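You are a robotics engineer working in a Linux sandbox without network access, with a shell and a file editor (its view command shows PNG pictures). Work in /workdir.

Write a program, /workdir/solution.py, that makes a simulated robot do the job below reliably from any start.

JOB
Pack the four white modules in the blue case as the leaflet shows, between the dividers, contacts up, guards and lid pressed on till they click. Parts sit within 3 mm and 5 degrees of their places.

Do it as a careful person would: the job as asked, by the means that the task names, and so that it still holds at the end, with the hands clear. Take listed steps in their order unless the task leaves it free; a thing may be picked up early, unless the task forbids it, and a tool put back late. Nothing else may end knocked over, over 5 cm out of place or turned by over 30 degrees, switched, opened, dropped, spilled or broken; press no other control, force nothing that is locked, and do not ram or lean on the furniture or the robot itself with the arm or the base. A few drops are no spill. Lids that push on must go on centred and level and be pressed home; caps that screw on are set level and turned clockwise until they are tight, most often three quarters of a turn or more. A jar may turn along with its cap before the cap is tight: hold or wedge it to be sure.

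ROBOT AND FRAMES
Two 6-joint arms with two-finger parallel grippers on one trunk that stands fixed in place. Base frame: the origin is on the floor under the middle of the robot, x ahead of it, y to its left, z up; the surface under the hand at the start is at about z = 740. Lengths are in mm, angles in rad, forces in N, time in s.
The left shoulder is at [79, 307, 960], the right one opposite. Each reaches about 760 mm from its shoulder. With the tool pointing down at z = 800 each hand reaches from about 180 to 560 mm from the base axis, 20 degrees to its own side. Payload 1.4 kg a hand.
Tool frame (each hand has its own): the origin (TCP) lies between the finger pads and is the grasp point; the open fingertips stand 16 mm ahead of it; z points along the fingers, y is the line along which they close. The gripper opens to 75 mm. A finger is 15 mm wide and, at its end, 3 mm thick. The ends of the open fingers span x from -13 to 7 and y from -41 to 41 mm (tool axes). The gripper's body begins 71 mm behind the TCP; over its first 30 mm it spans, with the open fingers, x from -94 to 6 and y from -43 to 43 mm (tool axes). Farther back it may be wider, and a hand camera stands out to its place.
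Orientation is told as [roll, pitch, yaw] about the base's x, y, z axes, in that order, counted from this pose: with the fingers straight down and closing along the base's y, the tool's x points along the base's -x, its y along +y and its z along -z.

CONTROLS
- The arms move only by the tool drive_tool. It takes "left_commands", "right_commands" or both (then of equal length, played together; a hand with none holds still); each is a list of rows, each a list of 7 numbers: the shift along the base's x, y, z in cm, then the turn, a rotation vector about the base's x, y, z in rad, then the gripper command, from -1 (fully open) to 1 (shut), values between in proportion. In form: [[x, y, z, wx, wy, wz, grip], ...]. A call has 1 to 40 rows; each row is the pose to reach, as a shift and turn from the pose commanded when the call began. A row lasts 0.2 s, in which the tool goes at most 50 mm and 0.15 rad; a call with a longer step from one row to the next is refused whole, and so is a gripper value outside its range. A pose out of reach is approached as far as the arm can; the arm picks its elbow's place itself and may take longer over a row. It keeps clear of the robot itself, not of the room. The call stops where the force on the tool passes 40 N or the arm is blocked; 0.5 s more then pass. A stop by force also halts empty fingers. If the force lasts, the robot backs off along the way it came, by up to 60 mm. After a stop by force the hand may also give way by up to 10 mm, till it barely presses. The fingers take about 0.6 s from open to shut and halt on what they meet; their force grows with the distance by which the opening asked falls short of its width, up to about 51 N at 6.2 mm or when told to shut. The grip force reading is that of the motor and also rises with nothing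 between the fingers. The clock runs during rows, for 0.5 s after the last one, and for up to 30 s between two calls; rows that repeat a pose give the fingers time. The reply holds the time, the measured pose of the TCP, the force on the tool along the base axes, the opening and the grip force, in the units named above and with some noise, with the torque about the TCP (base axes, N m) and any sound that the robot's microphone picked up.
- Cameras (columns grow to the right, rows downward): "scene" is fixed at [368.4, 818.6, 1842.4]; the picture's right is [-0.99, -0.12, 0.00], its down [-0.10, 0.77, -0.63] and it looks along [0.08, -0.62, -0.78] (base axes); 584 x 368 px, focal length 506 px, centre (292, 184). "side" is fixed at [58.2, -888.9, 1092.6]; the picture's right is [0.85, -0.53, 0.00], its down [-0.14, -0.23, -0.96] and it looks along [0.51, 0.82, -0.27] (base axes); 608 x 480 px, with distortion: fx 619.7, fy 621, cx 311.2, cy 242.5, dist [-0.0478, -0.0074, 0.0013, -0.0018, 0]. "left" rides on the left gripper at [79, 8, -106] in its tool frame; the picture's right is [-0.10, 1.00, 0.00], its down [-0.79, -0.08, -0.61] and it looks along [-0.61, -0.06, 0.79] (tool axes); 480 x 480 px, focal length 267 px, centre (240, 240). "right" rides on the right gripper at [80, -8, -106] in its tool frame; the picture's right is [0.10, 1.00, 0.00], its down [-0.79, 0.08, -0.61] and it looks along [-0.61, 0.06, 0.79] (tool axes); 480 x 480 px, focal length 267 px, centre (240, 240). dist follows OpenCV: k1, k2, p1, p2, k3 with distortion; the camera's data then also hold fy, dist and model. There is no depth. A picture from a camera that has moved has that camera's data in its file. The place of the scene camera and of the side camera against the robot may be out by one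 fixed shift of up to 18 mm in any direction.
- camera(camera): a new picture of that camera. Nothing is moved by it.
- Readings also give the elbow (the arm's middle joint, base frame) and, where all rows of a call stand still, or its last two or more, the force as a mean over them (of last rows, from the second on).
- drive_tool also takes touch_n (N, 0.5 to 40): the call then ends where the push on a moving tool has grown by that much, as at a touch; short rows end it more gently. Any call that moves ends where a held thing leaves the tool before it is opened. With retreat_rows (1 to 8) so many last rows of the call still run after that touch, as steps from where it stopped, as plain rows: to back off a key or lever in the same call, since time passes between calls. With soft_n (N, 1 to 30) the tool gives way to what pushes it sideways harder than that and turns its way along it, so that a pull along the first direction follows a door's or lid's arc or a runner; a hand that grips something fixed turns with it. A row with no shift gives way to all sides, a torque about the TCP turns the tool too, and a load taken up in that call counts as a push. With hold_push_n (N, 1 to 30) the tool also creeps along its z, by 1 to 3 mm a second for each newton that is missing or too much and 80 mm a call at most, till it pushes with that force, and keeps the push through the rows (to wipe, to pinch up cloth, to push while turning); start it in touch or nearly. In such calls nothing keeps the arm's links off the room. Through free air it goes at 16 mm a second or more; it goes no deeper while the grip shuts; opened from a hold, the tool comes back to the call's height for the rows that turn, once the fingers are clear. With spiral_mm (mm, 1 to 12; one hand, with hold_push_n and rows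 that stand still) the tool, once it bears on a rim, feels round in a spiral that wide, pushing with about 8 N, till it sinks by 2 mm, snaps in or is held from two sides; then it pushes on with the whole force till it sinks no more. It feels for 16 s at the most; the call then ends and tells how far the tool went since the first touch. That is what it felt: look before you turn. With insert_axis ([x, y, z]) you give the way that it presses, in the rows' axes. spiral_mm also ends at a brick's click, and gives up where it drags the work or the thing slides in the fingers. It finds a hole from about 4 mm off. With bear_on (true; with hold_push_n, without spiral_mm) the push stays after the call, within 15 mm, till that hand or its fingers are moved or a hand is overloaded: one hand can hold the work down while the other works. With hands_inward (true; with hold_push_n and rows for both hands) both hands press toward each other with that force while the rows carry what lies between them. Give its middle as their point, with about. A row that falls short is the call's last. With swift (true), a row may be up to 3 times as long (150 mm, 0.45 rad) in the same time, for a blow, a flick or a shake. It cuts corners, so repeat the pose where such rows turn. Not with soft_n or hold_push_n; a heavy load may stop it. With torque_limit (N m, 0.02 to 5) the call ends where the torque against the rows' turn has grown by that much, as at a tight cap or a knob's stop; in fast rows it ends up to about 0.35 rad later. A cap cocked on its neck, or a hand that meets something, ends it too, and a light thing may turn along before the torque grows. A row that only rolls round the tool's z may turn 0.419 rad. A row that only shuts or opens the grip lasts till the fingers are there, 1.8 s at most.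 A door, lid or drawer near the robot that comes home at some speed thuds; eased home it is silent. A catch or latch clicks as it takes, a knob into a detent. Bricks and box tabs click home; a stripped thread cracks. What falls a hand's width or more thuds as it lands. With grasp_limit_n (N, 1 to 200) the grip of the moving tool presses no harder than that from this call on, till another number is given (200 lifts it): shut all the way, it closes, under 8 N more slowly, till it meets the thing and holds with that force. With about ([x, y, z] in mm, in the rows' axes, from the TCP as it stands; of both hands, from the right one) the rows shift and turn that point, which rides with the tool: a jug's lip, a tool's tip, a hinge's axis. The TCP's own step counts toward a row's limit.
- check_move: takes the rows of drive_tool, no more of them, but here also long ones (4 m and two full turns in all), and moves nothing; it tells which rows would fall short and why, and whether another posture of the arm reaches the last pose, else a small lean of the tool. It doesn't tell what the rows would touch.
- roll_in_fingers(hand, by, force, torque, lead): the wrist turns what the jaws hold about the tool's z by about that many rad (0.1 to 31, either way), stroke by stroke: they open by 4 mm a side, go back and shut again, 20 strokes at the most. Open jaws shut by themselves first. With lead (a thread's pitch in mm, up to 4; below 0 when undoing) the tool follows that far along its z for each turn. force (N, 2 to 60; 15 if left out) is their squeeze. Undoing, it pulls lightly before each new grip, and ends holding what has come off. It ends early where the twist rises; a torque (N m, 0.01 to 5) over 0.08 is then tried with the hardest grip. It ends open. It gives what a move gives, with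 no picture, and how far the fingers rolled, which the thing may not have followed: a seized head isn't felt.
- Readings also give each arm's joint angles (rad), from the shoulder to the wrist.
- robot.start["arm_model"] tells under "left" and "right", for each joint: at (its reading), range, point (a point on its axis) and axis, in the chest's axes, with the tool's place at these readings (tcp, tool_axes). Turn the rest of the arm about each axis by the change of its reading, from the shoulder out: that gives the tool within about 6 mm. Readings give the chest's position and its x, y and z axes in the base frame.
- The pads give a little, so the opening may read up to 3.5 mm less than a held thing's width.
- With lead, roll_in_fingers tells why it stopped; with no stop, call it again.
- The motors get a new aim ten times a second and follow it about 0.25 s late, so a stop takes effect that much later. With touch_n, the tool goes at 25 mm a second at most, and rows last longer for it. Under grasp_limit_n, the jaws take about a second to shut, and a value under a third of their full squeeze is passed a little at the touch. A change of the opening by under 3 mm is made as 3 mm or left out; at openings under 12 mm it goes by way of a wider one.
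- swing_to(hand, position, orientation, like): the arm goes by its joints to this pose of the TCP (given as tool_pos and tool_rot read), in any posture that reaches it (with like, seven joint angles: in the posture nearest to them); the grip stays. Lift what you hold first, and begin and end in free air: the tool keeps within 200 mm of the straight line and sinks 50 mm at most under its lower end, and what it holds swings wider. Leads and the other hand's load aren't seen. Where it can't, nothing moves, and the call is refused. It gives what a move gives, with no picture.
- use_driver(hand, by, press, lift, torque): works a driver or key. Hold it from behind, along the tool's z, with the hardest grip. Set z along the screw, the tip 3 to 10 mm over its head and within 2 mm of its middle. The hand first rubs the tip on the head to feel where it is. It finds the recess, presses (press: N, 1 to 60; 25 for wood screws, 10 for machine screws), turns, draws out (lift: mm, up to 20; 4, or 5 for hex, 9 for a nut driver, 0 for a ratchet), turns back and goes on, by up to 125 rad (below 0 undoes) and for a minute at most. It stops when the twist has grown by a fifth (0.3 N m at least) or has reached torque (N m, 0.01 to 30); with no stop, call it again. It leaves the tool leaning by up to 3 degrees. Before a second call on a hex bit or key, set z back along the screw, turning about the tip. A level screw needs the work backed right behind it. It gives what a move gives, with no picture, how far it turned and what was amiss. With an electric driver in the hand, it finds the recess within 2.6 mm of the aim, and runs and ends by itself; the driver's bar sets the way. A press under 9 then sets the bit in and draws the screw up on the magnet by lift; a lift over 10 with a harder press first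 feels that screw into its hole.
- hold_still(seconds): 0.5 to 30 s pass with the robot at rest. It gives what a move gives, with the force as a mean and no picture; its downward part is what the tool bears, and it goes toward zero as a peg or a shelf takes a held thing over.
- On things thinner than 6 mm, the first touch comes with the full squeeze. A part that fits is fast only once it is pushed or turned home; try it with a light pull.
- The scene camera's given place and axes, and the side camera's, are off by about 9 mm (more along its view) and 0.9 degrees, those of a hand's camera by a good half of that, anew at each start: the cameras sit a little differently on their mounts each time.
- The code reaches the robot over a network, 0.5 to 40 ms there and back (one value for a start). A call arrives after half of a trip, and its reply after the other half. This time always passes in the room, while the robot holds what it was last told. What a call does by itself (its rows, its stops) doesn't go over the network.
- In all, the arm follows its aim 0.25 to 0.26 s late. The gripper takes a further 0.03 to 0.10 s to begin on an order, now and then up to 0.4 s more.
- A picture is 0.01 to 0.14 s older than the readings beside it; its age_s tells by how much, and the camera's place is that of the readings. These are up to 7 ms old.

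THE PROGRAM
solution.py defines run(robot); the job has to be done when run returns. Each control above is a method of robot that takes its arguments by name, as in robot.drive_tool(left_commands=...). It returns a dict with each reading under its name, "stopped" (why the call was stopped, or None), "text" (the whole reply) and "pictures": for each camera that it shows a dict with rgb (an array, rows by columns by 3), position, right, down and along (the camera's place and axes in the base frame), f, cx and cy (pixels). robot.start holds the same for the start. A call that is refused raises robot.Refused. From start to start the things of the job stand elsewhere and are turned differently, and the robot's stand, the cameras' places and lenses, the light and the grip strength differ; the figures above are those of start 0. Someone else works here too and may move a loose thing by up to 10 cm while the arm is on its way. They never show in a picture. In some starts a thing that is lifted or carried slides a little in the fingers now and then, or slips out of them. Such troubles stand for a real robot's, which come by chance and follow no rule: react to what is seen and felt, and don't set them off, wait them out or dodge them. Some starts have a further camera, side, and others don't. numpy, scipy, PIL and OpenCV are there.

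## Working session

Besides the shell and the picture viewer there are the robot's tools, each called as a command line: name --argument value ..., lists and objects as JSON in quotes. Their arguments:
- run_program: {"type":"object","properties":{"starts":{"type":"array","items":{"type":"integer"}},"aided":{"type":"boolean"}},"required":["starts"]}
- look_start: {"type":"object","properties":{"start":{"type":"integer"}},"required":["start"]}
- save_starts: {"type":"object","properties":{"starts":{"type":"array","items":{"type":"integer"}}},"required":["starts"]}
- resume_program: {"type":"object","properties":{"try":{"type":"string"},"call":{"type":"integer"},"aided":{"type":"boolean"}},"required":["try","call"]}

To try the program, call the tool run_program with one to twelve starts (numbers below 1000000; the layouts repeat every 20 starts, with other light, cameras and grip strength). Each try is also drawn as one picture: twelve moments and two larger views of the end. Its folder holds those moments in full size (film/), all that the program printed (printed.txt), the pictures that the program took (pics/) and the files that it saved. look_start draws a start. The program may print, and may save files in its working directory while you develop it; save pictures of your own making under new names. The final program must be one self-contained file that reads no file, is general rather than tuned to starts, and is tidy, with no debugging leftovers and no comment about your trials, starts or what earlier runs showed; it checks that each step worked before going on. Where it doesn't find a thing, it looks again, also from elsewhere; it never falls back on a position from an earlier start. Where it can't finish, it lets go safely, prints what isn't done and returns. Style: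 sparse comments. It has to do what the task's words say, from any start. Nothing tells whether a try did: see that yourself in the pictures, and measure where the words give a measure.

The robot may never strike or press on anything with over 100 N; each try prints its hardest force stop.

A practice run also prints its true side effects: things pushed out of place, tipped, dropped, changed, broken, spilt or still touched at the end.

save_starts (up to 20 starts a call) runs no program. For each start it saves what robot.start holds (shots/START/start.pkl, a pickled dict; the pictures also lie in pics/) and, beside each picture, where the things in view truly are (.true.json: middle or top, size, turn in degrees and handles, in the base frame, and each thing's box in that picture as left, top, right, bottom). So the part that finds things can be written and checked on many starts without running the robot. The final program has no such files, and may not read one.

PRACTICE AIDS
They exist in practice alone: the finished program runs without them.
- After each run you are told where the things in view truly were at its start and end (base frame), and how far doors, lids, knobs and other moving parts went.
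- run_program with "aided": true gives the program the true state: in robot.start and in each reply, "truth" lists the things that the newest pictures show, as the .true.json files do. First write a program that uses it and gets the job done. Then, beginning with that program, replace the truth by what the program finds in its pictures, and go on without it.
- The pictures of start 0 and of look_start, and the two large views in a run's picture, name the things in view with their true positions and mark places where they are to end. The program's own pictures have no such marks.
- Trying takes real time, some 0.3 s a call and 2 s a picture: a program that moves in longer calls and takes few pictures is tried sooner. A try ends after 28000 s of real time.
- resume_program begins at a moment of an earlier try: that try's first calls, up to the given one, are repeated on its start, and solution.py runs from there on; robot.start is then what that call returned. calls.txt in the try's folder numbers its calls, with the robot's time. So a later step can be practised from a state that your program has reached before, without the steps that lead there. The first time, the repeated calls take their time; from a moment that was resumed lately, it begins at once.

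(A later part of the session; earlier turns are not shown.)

run_program --starts '[232,233,234,235,236,237,238,239,240,241,242,243]' --aided false

```text
start 232: the program ran to its end; ended at 1151 s after 773 calls; force stops 0; side effects: none; picture: runs/038_start232/film.png
truly, at the start (base frame, mm): transit case middle [572.0, -113.0, 764.0], turned -42.0 degrees; long divider middle [595.0, 180.0, 771.0], turned -90.0 degrees; long divider middle [640.0, 180.0, 771.0], turned -90.0 degrees; cross divider middle [550.0, 180.0, 771.0], turned -90.0 degrees; white module middle [368.0, -207.0, 772.0], turned -10.0 degrees; white module middle [415.0, -344.0, 772.0], turned 11.0 degrees; white module middle [419.0, -414.0, 772.0], turned -8.0 degrees; white module middle [462.0, -504.0, 772.0], turned 78.0 degrees; contact guard middle [406.0, 50.0, 746.0], turned -16.0 degrees; contact guard middle [359.0, 117.0, 746.0], turned -5.0 degrees; contact guard middle [404.0, 188.0, 746.0], turned 0.0 degrees; contact guard middle [529.0, 293.0, 746.0], turned 6.0 degrees; case lid middle [603.0, -395.0, 773.0], turned -92.0 degrees
truly, at the end (base frame, mm): transit case middle [397.0, -11.0, 764.0], turned -90.0 degrees; long divider middle [382.0, -11.0, 767.0], turned 90.0 degrees; long divider middle [411.0, -11.0, 767.0], turned 90.0 degrees; cross divider middle [396.0, -12.0, 767.0], turned -179.0 degrees; white module middle [363.0, 36.0, 776.0], turned 90.0 degrees; white module middle [430.0, -61.0, 776.0], turned 90.0 degrees; white module middle [363.0, -62.0, 776.0], turned 90.0 degrees; white module middle [428.0, 40.0, 776.0], turned 90.0 degrees; contact guard middle [428.0, 40.0, 805.0], turned -90.0 degrees; contact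 guard middle [430.0, -61.0, 805.0], turned -90.0 degrees; contact guard middle [363.0, -62.0, 805.0], turned -90.0 degrees; contact guard middle [363.0, 36.0, 805.0], turned -90.0 degrees; case lid middle [397.0, -11.0, 812.0], turned -90.0 degrees
The case is packed and its lid has clicked.

start 233: the program ran to its end; ended at 1085 s after 712 calls; force stops 0; side effects: none; picture: runs/038_start233/film.png
truly, at the start (base frame, mm): transit case middle [545.0, -39.0, 764.0], turned -107.0 degrees; long divider middle [545.0, 230.0, 771.0], turned -90.0 degrees; long divider middle [590.0, 230.0, 771.0], turned -90.0 degrees; cross divider middle [500.0, 230.0, 771.0], turned -90.0 degrees; white module middle [406.0, -229.0, 772.0], turned -5.0 degrees; white module middle [401.0, -294.0, 772.0], turned -12.0 degrees; white module middle [393.0, -376.0, 772.0], turned 0.0 degrees; white module middle [393.0, -459.0, 772.0], turned 23.0 degrees; contact guard middle [403.0, 29.0, 746.0], turned 17.0 degrees; contact guard middle [313.0, 92.0, 746.0], turned 12.0 degrees; contact guard middle [416.0, 144.0, 746.0], turned 0.0 degrees; contact guard middle [501.0, 343.0, 746.0], turned -105.0 degrees; case lid middle [587.0, -329.0, 773.0], turned -92.0 degrees
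truly, at the end (base frame, mm): transit case middle [353.0, -29.0, 764.0], turned -99.0 degrees; long divider middle [367.0, -31.0, 767.0], turned -99.0 degrees; long divider middle [338.0, -27.0, 767.0], turned 81.0 degrees; cross divider middle [353.0, -29.0, 767.0], turned -9.0 degrees; white module middle [311.0, -73.0, 776.0], turned 81.0 degrees; white module middle [392.0, 13.0, 776.0], turned 81.0 degrees; white module middle [328.0, 27.0, 776.0], turned 80.0 degrees; white module middle [376.0, -84.0, 776.0], turned 81.0 degrees; contact guard middle [311.0, -73.0, 805.0], turned -99.0 degrees; contact guard middle [328.0, 27.0, 805.0], turned -100.0 degrees; contact guard middle [392.0, 13.0, 805.0], turned -100.0 degrees; contact guard middle [376.0, -84.0, 805.0], turned 80.0 degrees; case lid middle [353.0, -29.0, 812.0], turned -100.0 degrees
The case is packed and its lid has clicked.

start 234: the program ran to its end; ended at 1154 s after 743 calls; force stops 0; side effects: none; picture: runs/038_start234/film.png
truly, at the start (base frame, mm): transit case middle [560.0, -101.0, 764.0], turned -86.0 degrees; long divider middle [595.0, 180.0, 771.0], turned -90.0 degrees; long divider middle [640.0, 180.0, 771.0], turned -90.0 degrees; cross divider middle [550.0, 180.0, 771.0], turned -90.0 degrees; white module middle [383.0, -234.0, 772.0], turned 0.0 degrees; white module middle [478.0, -304.0, 772.0], turned -23.0 degrees; white module middle [381.0, -419.0, 772.0], turned 3.0 degrees; white module middle [410.0, -506.0, 772.0], turned 2.0 degrees; contact guard middle [400.0, -11.0, 746.0], turned 9.0 degrees; contact guard middle [543.0, 65.0, 746.0], turned 4.0 degrees; contact guard middle [379.0, 114.0, 746.0], turned -26.0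 degrees; contact guard middle [426.0, 238.0, 746.0], turned -176.0 degrees; case lid middle [633.0, -367.0, 773.0], turned -107.0 degrees
truly, at the end (base frame, mm): transit case middle [368.0, 36.0, 764.0], turned -99.0 degrees; long divider middle [354.0, 37.0, 767.0], turned 81.0 degrees; long divider middle [382.0, 33.0, 767.0], turned 81.0 degrees; cross divider middle [368.0, 34.0, 767.0], turned 172.0 degrees; white module middle [327.0, -10.0, 776.0], turned 81.0 degrees; white module middle [407.0, 78.0, 776.0], turned 81.0 degrees; white module middle [392.0, -19.0, 776.0], turned 81.0 degrees; white module middle [342.0, 89.0, 776.0], turned 81.0 degrees; contact guard middle [392.0, -19.0, 805.0], turned -99.0 degrees; contact guard middle [342.0, 89.0, 805.0], turned -99.0 degrees; contact guard middle [327.0, -10.0, 805.0], turned -99.0 degrees; contact guard middle [407.0, 78.0, 805.0], turned 81.0 degrees; case lid middle [368.0, 36.0, 812.0], turned -99.0 degrees
The case is packed and its lid has clicked.

start 235: the program ran to its end; ended at 1195 s after 775 calls; force stops 0; side effects: none; picture: runs/038_start235/film.png
truly, at the start (base frame, mm): transit case middle [462.0, -311.0, 764.0], turned -75.0 degrees; long divider middle [495.0, -20.0, 771.0], turned -90.0 degrees; long divider middle [540.0, -20.0, 771.0], turned -90.0 degrees; cross divider middle [450.0, -20.0, 771.0], turned -90.0 degrees; white module middle [284.0, -401.0, 772.0], turned 31.0 degrees; white module middle [268.0, -521.0, 772.0], turned -7.0 degrees; white module middle [388.0, -617.0, 772.0], turned 7.0 degrees; white module middle [363.0, -688.0, 772.0], turned 172.0 degrees; contact guard middle [307.0, -201.0, 746.0], turned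 8.0 degrees; contact guard middle [334.0, -81.0, 746.0], turned -30.0 degrees; contact guard middle [342.0, 3.0, 746.0], turned -22.0 degrees; contact guard middle [440.0, 122.0, 746.0], turned -141.0 degrees; case lid middle [559.0, -594.0, 773.0], turned -89.0 degrees
truly, at the end (base frame, mm): transit case middle [346.0, -18.0, 764.0], turned -91.0 degrees; long divider middle [331.0, -18.0, 767.0], turned -91.0 degrees; long divider middle [360.0, -19.0, 767.0], turned -91.0 degrees; cross divider middle [346.0, -19.0, 767.0], turned 178.0 degrees; white module middle [376.0, -69.0, 776.0], turned 89.0 degrees; white module middle [311.0, -67.0, 776.0], turned 89.0 degrees; white module middle [379.0, 29.0, 776.0], turned 89.0 degrees; white module middle [313.0, 33.0, 776.0], turned -91.0 degrees; contact guard middle [376.0, -69.0, 805.0], turned 89.0 degrees; contact guard middle [311.0, -67.0, 805.0], turned -91.0 degrees; contact guard middle [379.0, 29.0, 805.0], turned -91.0 degrees; contact guard middle [313.0, 33.0, 805.0], turned 89.0 degrees; case lid middle [346.0, -18.0, 812.0], turned 89.0 degrees
The case is packed and its lid has clicked.

start 236: the program ran to its end; ended at 1056 s after 713 calls; force stops 0; side effects: none; picture: runs/038_start236/film.png
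truly, at the start (base frame, mm): transit case middle [532.0, -99.0, 764.0], turned -90.0 degrees; long divider middle [595.0, 180.0, 771.0], turned -90.0 degrees; long divider middle [640.0, 180.0, 771.0], turned -90.0 degrees; cross divider middle [550.0, 180.0, 771.0], turned -90.0 degrees; white module middle [543.0, -248.0, 772.0], turned 3.0 degrees; white module middle [429.0, -293.0, 772.0], turned -8.0 degrees; white module middle [460.0, -396.0, 772.0], turned -6.0 degrees; white module middle [429.0, -485.0, 772.0], turned 124.0 degrees; contact guard middle [387.0, -2.0, 746.0], turned -29.0 degrees; contact guard middle [356.0, 134.0, 746.0], turned -38.0 degrees; contact guard middle [347.0, 209.0, 746.0], turned -2.0 degrees; contact guard middle [461.0, 195.0, 746.0], turned 35.0 degrees; case lid middle [700.0, -373.0, 773.0], turned -94.0 degrees
truly, at the end (base frame, mm): transit case middle [389.0, -2.0, 764.0], turned -88.0 degrees; long divider middle [403.0, -1.0, 767.0], turned 92.0 degrees; long divider middle [375.0, -3.0, 767.0], turned 92.0 degrees; cross divider middle [389.0, -2.0, 767.0], turned -178.0 degrees; white module middle [423.0, -50.0, 776.0], turned 92.0 degrees; white module middle [358.0, -52.0, 776.0], turned 92.0 degrees; white module middle [419.0, 47.0, 776.0], turned 92.0 degrees; white module middle [354.0, 45.0, 776.0], turned -88.0 degrees; contact guard middle [358.0, -52.0, 805.0], turned -88.0 degrees; contact guard middle [419.0, 47.0, 805.0], turned -88.0 degrees; contact guard middle [354.0, 45.0, 805.0], turned -88.0 degrees; contact guard middle [423.0, -50.0, 805.0], turned -88.0 degrees; case lid middle [389.0, -2.0, 812.0], turned -88.0 degrees
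The case is packed and its lid has clicked.

start 237: the program ran to its end; ended at 847 s after 519 calls; force stops 0; side effects: none; picture: runs/038_start237/film.png
truly, at the start (base frame, mm): transit case middle [505.0, -142.0, 764.0], turned -100.0 degrees; long divider middle [545.0, 130.0, 771.0], turned -90.0 degrees; long divider middle [590.0, 130.0, 771.0], turned -90.0 degrees; cross divider middle [500.0, 130.0, 771.0], turned -90.0 degrees; white module middle [321.0, -250.0, 772.0], turned 15.0 degrees; white module middle [381.0, -363.0, 772.0], turned -33.0 degrees; white module middle [386.0, -470.0, 772.0], turned -1.0 degrees; white module middle [442.0, -578.0, 772.0], turned 6.0 degrees; contact guard middle [327.0, -89.0, 746.0], turned 33.0 degrees; contact guard middle [351.0, 21.0, 746.0], turned 0.0 degrees; contact guard middle [338.0, 174.0, 746.0], turned 2.0 degrees; contact guard middle [371.0, 256.0, 746.0], turned -173.0 degrees; case lid middle [616.0, -412.0, 773.0], turned -99.0 degrees
truly, at the end (base frame, mm): transit case middle [353.0, -23.0, 764.0], turned -90.0 degrees; long divider middle [367.0, -24.0, 767.0], turned 90.0 degrees; long divider middle [338.0, -24.0, 767.0], turned 90.0 degrees; cross divider middle [352.0, -24.0, 767.0], turned -2.0 degrees; white module middle [319.0, -213.0, 756.0], turned 1.0 degrees; white module middle [319.0, 26.0, 776.0], turned 90.0 degrees; white module middle [384.0, 25.0, 776.0], turned 90.0 degrees; white module middle [319.0, -74.0, 776.0], turned 90.0 degrees; contact guard middle [356.0, 373.0, 746.0], turned 14.0 degrees; contact guard middle [495.0, 332.0, 746.0], turned 5.0 degrees; contact guard middle [338.0, 174.0, 746.0], turned 2.0 degrees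; contact guard middle [371.0, 256.0, 746.0], turned -173.0 degrees; case lid middle [616.0, -412.0, 773.0], turned -99.0 degrees
Stopped: a module cannot be found. Not packed: 1 x module, 4 x guard, 1 x lid

start 238: the program ran to its end; ended at 1174 s after 781 calls; force stops 0; side effects: none; picture: runs/038_start238/film.png
truly, at the start (base frame, mm): transit case middle [581.0, -82.0, 764.0], turned -161.0 degrees; long divider middle [595.0, 180.0, 771.0], turned -90.0 degrees; long divider middle [640.0, 180.0, 771.0], turned -90.0 degrees; cross divider middle [550.0, 180.0, 771.0], turned -90.0 degrees; white module middle [387.0, -217.0, 772.0], turned -2.0 degrees; white module middle [385.0, -335.0, 772.0], turned -35.0 degrees; white module middle [433.0, -415.0, 772.0], turned -7.0 degrees; white module middle [393.0, -494.0, 772.0], turned -24.0 degrees; contact guard middle [399.0, -44.0, 746.0], turned -34.0 degrees; contact guard middle [381.0, 33.0, 746.0], turned 26.0 degrees; contact guard middle [387.0, 149.0, 746.0], turned -4.0 degrees; contact guard middle [462.0, 285.0, 746.0], turned 168.0 degrees; case lid middle [624.0, -341.0, 773.0], turned -97.0 degrees
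truly, at the end (base frame, mm): transit case middle [382.0, -36.0, 764.0], turned -90.0 degrees; long divider middle [396.0, -36.0, 767.0], turned 89.0 degrees; long divider middle [368.0, -37.0, 767.0], turned 89.0 degrees; cross divider middle [382.0, -37.0, 767.0], turned 180.0 degrees; white module middle [348.0, -87.0, 776.0], turned 90.0 degrees; white module middle [415.0, 14.0, 776.0], turned 90.0 degrees; white module middle [349.0, 13.0, 776.0], turned 90.0 degrees; white module middle [414.0, -87.0, 776.0], turned 89.0 degrees; contact guard middle [348.0, -87.0, 805.0], turned 89.0 degrees; contact guard middle [349.0, 13.0, 805.0], turned -90.0 degrees; contact guard middle [415.0, 14.0, 805.0], turned -90.0 degrees; contact guard middle [414.0, -87.0, 805.0], turned 89.0 degrees; case lid middle [382.0, -36.0, 812.0], turned -91.0 degrees
The case is packed and its lid has clicked.

start 239: the program ran to its end; ended at 1136 s after 739 calls; force stops 0; side effects: none; picture: runs/038_start239/film.png
truly, at the start (base frame, mm): transit case middle [540.0, -85.0, 764.0], turned -83.0 degrees; long divider middle [595.0, 180.0, 771.0], turned -90.0 degrees; long divider middle [640.0, 180.0, 771.0], turned -90.0 degrees; cross divider middle [550.0, 180.0, 771.0], turned -90.0 degrees; white module middle [420.0, -258.0, 772.0], turned -33.0 degrees; white module middle [497.0, -340.0, 772.0], turned -1.0 degrees; white module middle [479.0, -414.0, 772.0], turned -10.0 degrees; white module middle [529.0, -493.0, 772.0], turned 14.0 degrees; contact guard middle [385.0, -18.0, 746.0], turned 11.0 degrees; contact guard middle [412.0, 93.0, 746.0], turned 15.0 degrees; contact guard middle [407.0, 230.0, 746.0], turned 7.0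 degrees; contact guard middle [461.0, 299.0, 746.0], turned 8.0 degrees; case lid middle [673.0, -381.0, 773.0], turned -80.0 degrees
truly, at the end (base frame, mm): transit case middle [369.0, -6.0, 764.0], turned -88.0 degrees; long divider middle [355.0, -7.0, 767.0], turned 92.0 degrees; long divider middle [383.0, -6.0, 767.0], turned 92.0 degrees; cross divider middle [369.0, -7.0, 767.0], turned -179.0 degrees; white module middle [337.0, -57.0, 776.0], turned 92.0 degrees; white module middle [399.0, 42.0, 776.0], turned 92.0 degrees; white module middle [402.0, -56.0, 776.0], turned 92.0 degrees; white module middle [334.0, 41.0, 776.0], turned 91.0 degrees; contact guard middle [402.0, -56.0, 805.0], turned -88.0 degrees; contact guard middle [399.0, 42.0, 805.0], turned -88.0 degrees; contact guard middle [337.0, -57.0, 805.0], turned -88.0 degrees; contact guard middle [334.0, 41.0, 805.0], turned -89.0 degrees; case lid middle [369.0, -6.0, 812.0], turned 92.0 degrees
The case is packed and its lid has clicked.

start 240: the program ran to its end; ended at 1083 s after 711 calls; force stops 0; side effects: none; picture: runs/038_start240/film.png
truly, at the start (base frame, mm): transit case middle [572.0, -127.0, 764.0], turned -23.0 degrees; long divider middle [595.0, 180.0, 771.0], turned -90.0 degrees; long divider middle [640.0, 180.0, 771.0], turned -90.0 degrees; cross divider middle [550.0, 180.0, 771.0], turned -90.0 degrees; white module middle [418.0, -283.0, 772.0], turned 10.0 degrees; white module middle [461.0, -351.0, 772.0], turned -2.0 degrees; white module middle [453.0, -411.0, 772.0], turned -12.0 degrees; white module middle [453.0, -525.0, 772.0], turned 14.0 degrees; contact guard middle [510.0, 27.0, 746.0], turned 35.0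 degrees; contact guard middle [407.0, 44.0, 746.0], turned 127.0 degrees; contact guard middle [370.0, 199.0, 746.0], turned -29.0 degrees; contact guard middle [401.0, 320.0, 746.0], turned 12.0 degrees; case lid middle [612.0, -422.0, 773.0], turned -97.0 degrees
truly, at the end (base frame, mm): transit case middle [391.0, 2.0, 764.0], turned -88.0 degrees; long divider middle [376.0, 1.0, 767.0], turned 92.0 degrees; long divider middle [405.0, 2.0, 767.0], turned 92.0 degrees; cross divider middle [391.0, 1.0, 767.0], turned -177.0 degrees; white module middle [421.0, 51.0, 776.0], turned 92.0 degrees; white module middle [355.0, 50.0, 776.0], turned 92.0 degrees; white module middle [358.0, -50.0, 776.0], turned 92.0 degrees; white module middle [424.0, -47.0, 776.0], turned 92.0 degrees; contact guard middle [355.0, 50.0, 805.0], turned -88.0 degrees; contact guard middle [421.0, 51.0, 805.0], turned 92.0 degrees; contact guard middle [424.0, -47.0, 805.0], turned -88.0 degrees; contact guard middle [358.0, -50.0, 805.0], turned -88.0 degrees; case lid middle [391.0, 2.0, 812.0], turned -88.0 degrees
The case is packed and its lid has clicked.

start 241: the program ran to its end; ended at 1171 s after 801 calls; force stops 0; side effects: none; picture: runs/038_start241/film.png
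truly, at the start (base frame, mm): transit case middle [585.0, -105.0, 764.0], turned -152.0 degrees; long divider middle [595.0, 180.0, 771.0], turned -90.0 degrees; long divider middle [640.0, 180.0, 771.0], turned -90.0 degrees; cross divider middle [550.0, 180.0, 771.0], turned -90.0 degrees; white module middle [389.0, -211.0, 772.0], turned 7.0 degrees; white module middle [439.0, -289.0, 772.0], turned 3.0 degrees; white module middle [417.0, -394.0, 772.0], turned -6.0 degrees; white module middle [445.0, -466.0, 772.0], turned 26.0 degrees; contact guard middle [384.0, -20.0, 746.0], turned -27.0 degrees; contact guard middle [373.0, 119.0, 746.0], turned -115.0 degrees; contact guard middle [454.0, 205.0, 746.0], turned 10.0 degrees; contact guard middle [355.0, 236.0, 746.0], turned -11.0 degrees; case lid middle [602.0, -377.0, 773.0], turned -93.0 degrees
truly, at the end (base frame, mm): transit case middle [368.0, -17.0, 764.0], turned -93.0 degrees; long divider middle [382.0, -18.0, 767.0], turned 87.0 degrees; long divider middle [354.0, -17.0, 767.0], turned 87.0 degrees; cross divider middle [368.0, -18.0, 767.0], turned 177.0 degrees; white module middle [332.0, -66.0, 776.0], turned 87.0 degrees; white module middle [402.0, 31.0, 776.0], turned 87.0 degrees; white module middle [336.0, 33.0, 776.0], turned 87.0 degrees; white module middle [398.0, -69.0, 776.0], turned 87.0 degrees; contact guard middle [332.0, -66.0, 805.0], turned -93.0 degrees; contact guard middle [402.0, 31.0, 805.0], turned 88.0 degrees; contact guard middle [398.0, -69.0, 805.0], turned -93.0 degrees; contact guard middle [336.0, 33.0, 805.0], turned -93.0 degrees; case lid middle [368.0, -17.0, 812.0], turned -93.0 degrees
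The case is packed and its lid has clicked.

start 242: the program ran to its end; ended at 1152 s after 793 calls; force stops 0; side effects: none; picture: runs/038_start242/film.png
truly, at the start (base frame, mm): transit case middle [594.0, -58.0, 764.0], turned -102.0 degrees; long divider middle [595.0, 230.0, 771.0], turned -90.0 degrees; long divider middle [640.0, 230.0, 771.0], turned -90.0 degrees; cross divider middle [550.0, 230.0, 771.0], turned -90.0 degrees; white module middle [392.0, -204.0, 772.0], turned 10.0 degrees; white module middle [483.0, -273.0, 772.0], turned 7.0 degrees; white module middle [483.0, -360.0, 772.0], turned -168.0 degrees; white module middle [373.0, -436.0, 772.0], turned -1.0 degrees; contact guard middle [466.0, 48.0, 746.0], turned 1.0 degrees; contact guard middle [368.0, 85.0, 746.0], turned 7.0 degrees; contact guard middle [431.0, 217.0, 746.0], turned -20.0 degrees; contact guard middle [419.0, 302.0, 746.0], turned 19.0 degrees; case lid middle [625.0, -330.0, 773.0], turned -92.0 degrees
truly, at the end (base frame, mm): transit case middle [366.0, -9.0, 764.0], turned -90.0 degrees; long divider middle [380.0, -10.0, 767.0], turned 90.0 degrees; long divider middle [352.0, -10.0, 767.0], turned 90.0 degrees; cross divider middle [366.0, -10.0, 767.0], turned -180.0 degrees; white module middle [333.0, 39.0, 776.0], turned 89.0 degrees; white module middle [332.0, -59.0, 776.0], turned 90.0 degrees; white module middle [398.0, 39.0, 776.0], turned -91.0 degrees; white module middle [397.0, -59.0, 776.0], turned 90.0 degrees; contact guard middle [397.0, -59.0, 805.0], turned -91.0 degrees; contact guard middle [333.0, 39.0, 805.0], turned -91.0 degrees; contact guard middle [332.0, -59.0, 805.0], turned -90.0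 degrees; contact guard middle [398.0, 39.0, 805.0], turned -91.0 degrees; case lid middle [366.0, -9.0, 812.0], turned -90.0 degrees
The case is packed and its lid has clicked.

start 243: the program ran to its end; ended at 1156 s after 768 calls; force stops 0; side effects: none; picture: runs/038_start243/film.png
truly, at the start (base frame, mm): transit case middle [505.0, -176.0, 764.0], turned 91.0 degrees; long divider middle [545.0, 130.0, 771.0], turned -90.0 degrees; long divider middle [590.0, 130.0, 771.0], turned -90.0 degrees; cross divider middle [500.0, 130.0, 771.0], turned -90.0 degrees; white module middle [368.0, -222.0, 772.0], turned 9.0 degrees; white module middle [336.0, -285.0, 772.0], turned -2.0 degrees; white module middle [368.0, -369.0, 772.0], turned 14.0 degrees; white module middle [352.0, -542.0, 772.0], turned 8.0 degrees; contact guard middle [380.0, 12.0, 746.0], turned 135.0 degrees; contact guard middle [351.0, 114.0, 746.0], turned 8.0 degrees; contact guard middle [435.0, 167.0, 746.0], turned 160.0 degrees; contact guard middle [508.0, 287.0, 746.0], turned 35.0 degrees; case lid middle [573.0, -468.0, 773.0], turned -106.0 degrees
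truly, at the end (base frame, mm): transit case middle [355.0, -20.0, 764.0], turned 89.0 degrees; long divider middle [340.0, -18.0, 767.0], turned 89.0 degrees; long divider middle [369.0, -20.0, 767.0], turned 89.0 degrees; cross divider middle [355.0, -19.0, 767.0], turned -1.0 degrees; white module middle [320.0, -67.0, 776.0], turned 89.0 degrees; white module middle [388.0, 29.0, 776.0], turned 88.0 degrees; white module middle [385.0, -71.0, 776.0], turned 89.0 degrees; white module middle [322.0, 30.0, 776.0], turned 89.0 degrees; contact guard middle [320.0, -67.0, 805.0], turned 89.0 degrees; contact guard middle [385.0, -71.0, 805.0], turned -92.0 degrees; contact guard middle [388.0, 29.0, 805.0], turned 88.0 degrees; contact guard middle [322.0, 30.0, 805.0], turned -91.0 degrees; case lid middle [355.0, -20.0, 812.0], turned -91.0 degrees
The case is packed and its lid has clicked.
```

```bash
cd /workdir && ls runs/038_start237 runs/038_start237/film | head -40; ls runs/038_start237/pics | tail -30; tail -60 runs/038_start237/calls.txt | cut -c1-200
```

```text
runs/038_start237:
calls.txt
film
film.png
pics
printed.txt
solution.py

runs/038_start237/film:
00_0s.png
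01_26s.png
02_76s.png
03_112s.png
04_140s.png
05_200s.png
06_251s.png
07_357s.png
08_445s.png
09_566s.png
10_786s.png
11_847s.png
534_right.json
534_right.png
536_right.json
536_right.png
538_right.json
538_right.png
541_left.json
541_left.png
543_left.json
543_left.png
545_left.json
545_left.png
547_left.json
547_left.png
549_right.json
549_right.png
551_right.json
551_right.png
553_right.json
553_right.png
555_right.json
555_right.png
557_left.json
557_left.png
560_left.json
560_left.png
562_left.json
562_left.png
564_left.json
564_left.png
460 705.9 s drive_tool
461 705.9 s camera
462 710.7 s drive_tool
463 710.8 s camera
464 717.3 s drive_tool
465 717.3 s camera
466 721.2 s drive_tool
467 721.3 s camera
468 726.2 s drive_tool
469 726.2 s camera
470 730.2 s drive_tool
471 730.2 s camera
472 735.4 s drive_tool
473 735.5 s camera
474 739.3 s drive_tool
475 739.3 s camera
476 745.3 s drive_tool
477 745.4 s camera
478 749.7 s drive_tool
479 749.7 s camera
480 755.5 s drive_tool
481 755.5 s camera
482 758.5 s drive_tool
483 758.5 s camera
484 764.5 s drive_tool
485 764.5 s camera
486 769.6 s drive_tool
487 769.7 s camera
488 775.5 s drive_tool
489 775.5 s camera
490 780.0 s drive_tool
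491 780.0 s camera
492 786.2 s drive_tool
493 786.2 s camera
494 792.5 s drive_tool
495 792.5 s camera
496 798.3 s drive_tool
497 798.3 s camera
498 801.7 s drive_tool
499 801.7 s camera
500 806.8 s drive_tool
501 806.9 s camera
502 810.7 s drive_tool
503 810.7 s camera
504 815.8 s drive_tool
505 815.8 s camera
506 819.8 s drive_tool
507 819.8 s camera
508 825.4 s drive_tool
509 825.4 s camera
510 829.3 s drive_tool
511 829.3 s camera
512 834.6 s drive_tool
513 834.6 s camera
514 837.5 s drive_tool
515 837.5 s camera
516 841.1 s drive_tool
517 843.9 s drive_tool
518 845.2 s drive_tool
519 846.5 s drive_tool
```

View /workdir/runs/038_start237/film.png

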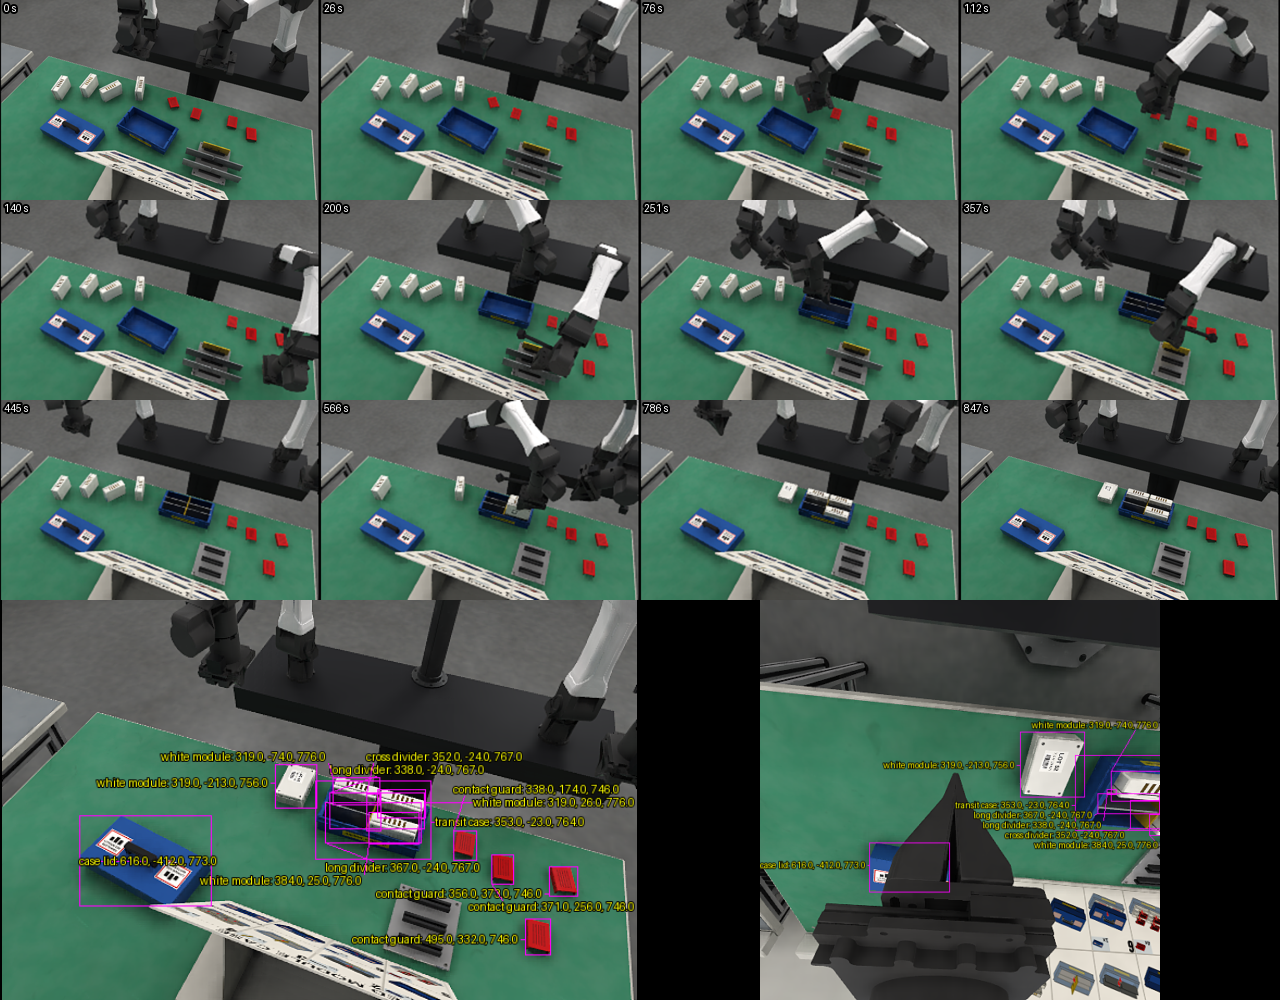

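View /workdir/runs/038_start243/film.png

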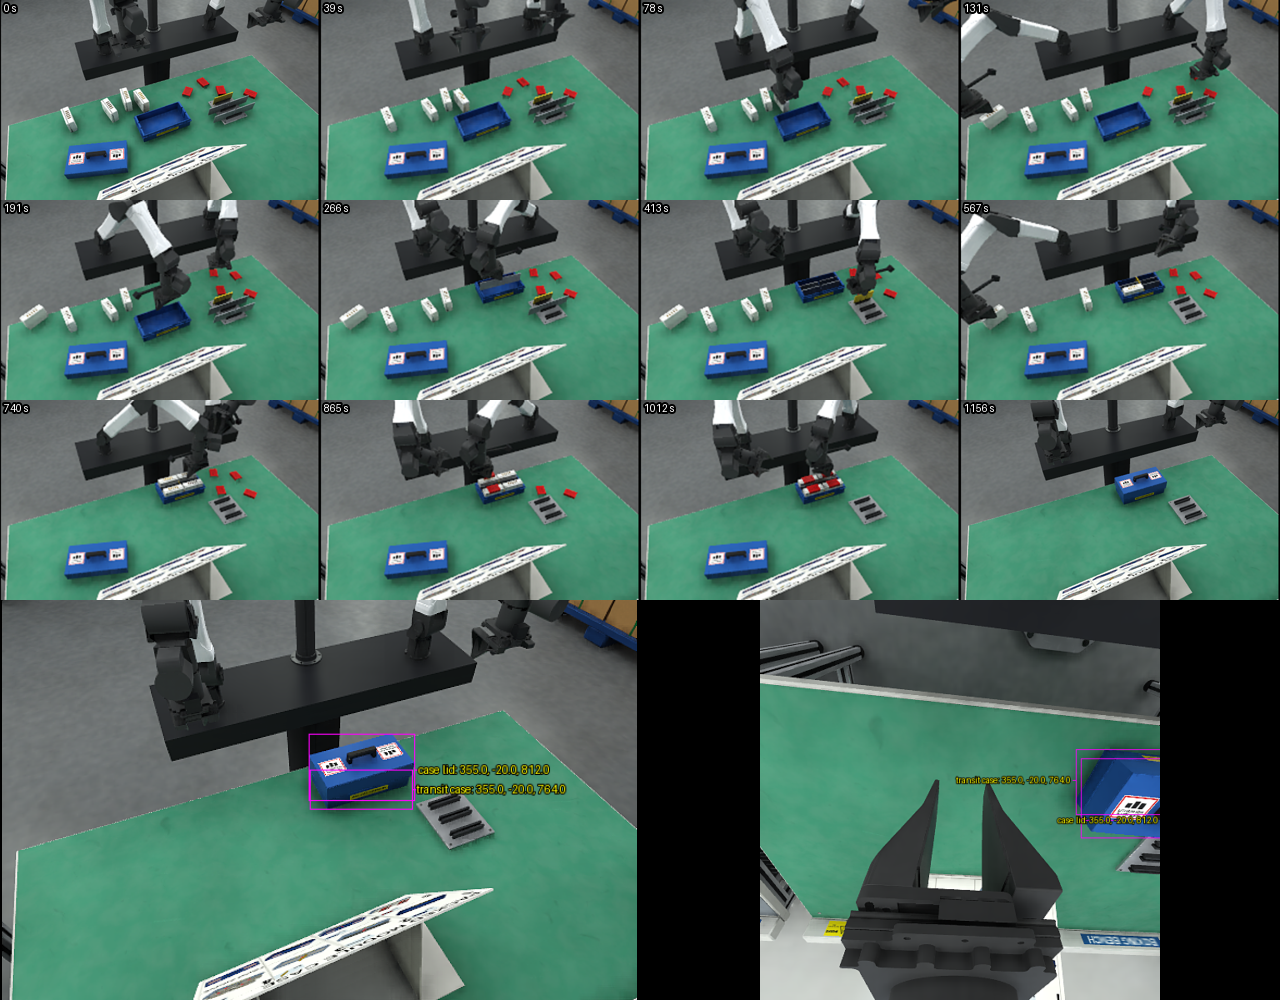

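```bash
cd /workdir && sed -n 415,462p runs/038_start237/calls.txt | tr '\n' ';'; ls runs/038_start237/pics/*.png | awk -F/ '{print $NF}' | tail -50 | tr '\n' ' '; cat runs/038_start237/pics/564_left.json
```

```text
415 632.9 s drive_tool;416 634.0 s drive_tool;417 635.2 s drive_tool;418 636.3 s drive_tool;419 637.5 s drive_tool;420 638.6 s drive_tool;421 639.7 s drive_tool;422 640.9 s drive_tool;423 642.0 s drive_tool;424 643.1 s drive_tool;425 644.3 s drive_tool;426 644.3 s camera;427 644.3 s camera;428 647.2 s drive_tool;429 648.5 s drive_tool;430 649.9 s drive_tool;431 651.2 s drive_tool;432 652.3 s drive_tool;433 653.5 s drive_tool;434 655.2 s drive_tool;435 655.2 s camera;436 655.2 s camera;437 661.0 s drive_tool;438 661.1 s camera;439 663.5 s drive_tool;440 663.5 s camera;441 666.1 s drive_tool;442 667.2 s drive_tool;443 668.4 s drive_tool;444 669.5 s drive_tool;445 670.6 s drive_tool;446 671.8 s drive_tool;447 673.7 s drive_tool;448 674.6 s drive_tool;449 677.5 s drive_tool;450 678.2 s swing_to;451 679.0 s swing_to;452 681.3 s drive_tool;453 681.3 s camera;454 687.0 s drive_tool;455 687.0 s camera;456 693.2 s drive_tool;457 693.3 s camera;458 697.4 s drive_tool;459 697.5 s camera;460 705.9 s drive_tool;461 705.9 s camera;462 710.7 s drive_tool;412_right.png 413_left.png 427_right.png 428_left.png 435_right.png 436_left.png 439_right.png 441_right.png 452_right.png 453_left.png 455_right.png 456_left.png 470_right.png 471_left.png 479_right.png 480_left.png 482_right.png 484_right.png 498_right.png 500_right.png 502_right.png 504_right.png 507_left.png 509_left.png 511_left.png 513_left.png 515_right.png 517_right.png 519_right.png 521_right.png 524_left.png 526_left.png 528_left.png 530_left.png 532_right.png 534_right.png 536_right.png 538_right.png 541_left.png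 543_left.png 545_left.png 547_left.png 549_right.png 551_right.png 553_right.png 555_right.png 557_left.png 560_left.png 562_left.png 564_left.png {"position": [296.6, 491.9, 1034.7], "right": [-0.0907, 0.9937, 0.0666], "down": [0.4936, -0.0132, 0.8696], "along": [0.865, 0.1118, -0.4892], "f": 267.1, "cx": 240.0, "cy": 240.0, "age_s": 0.02}
```

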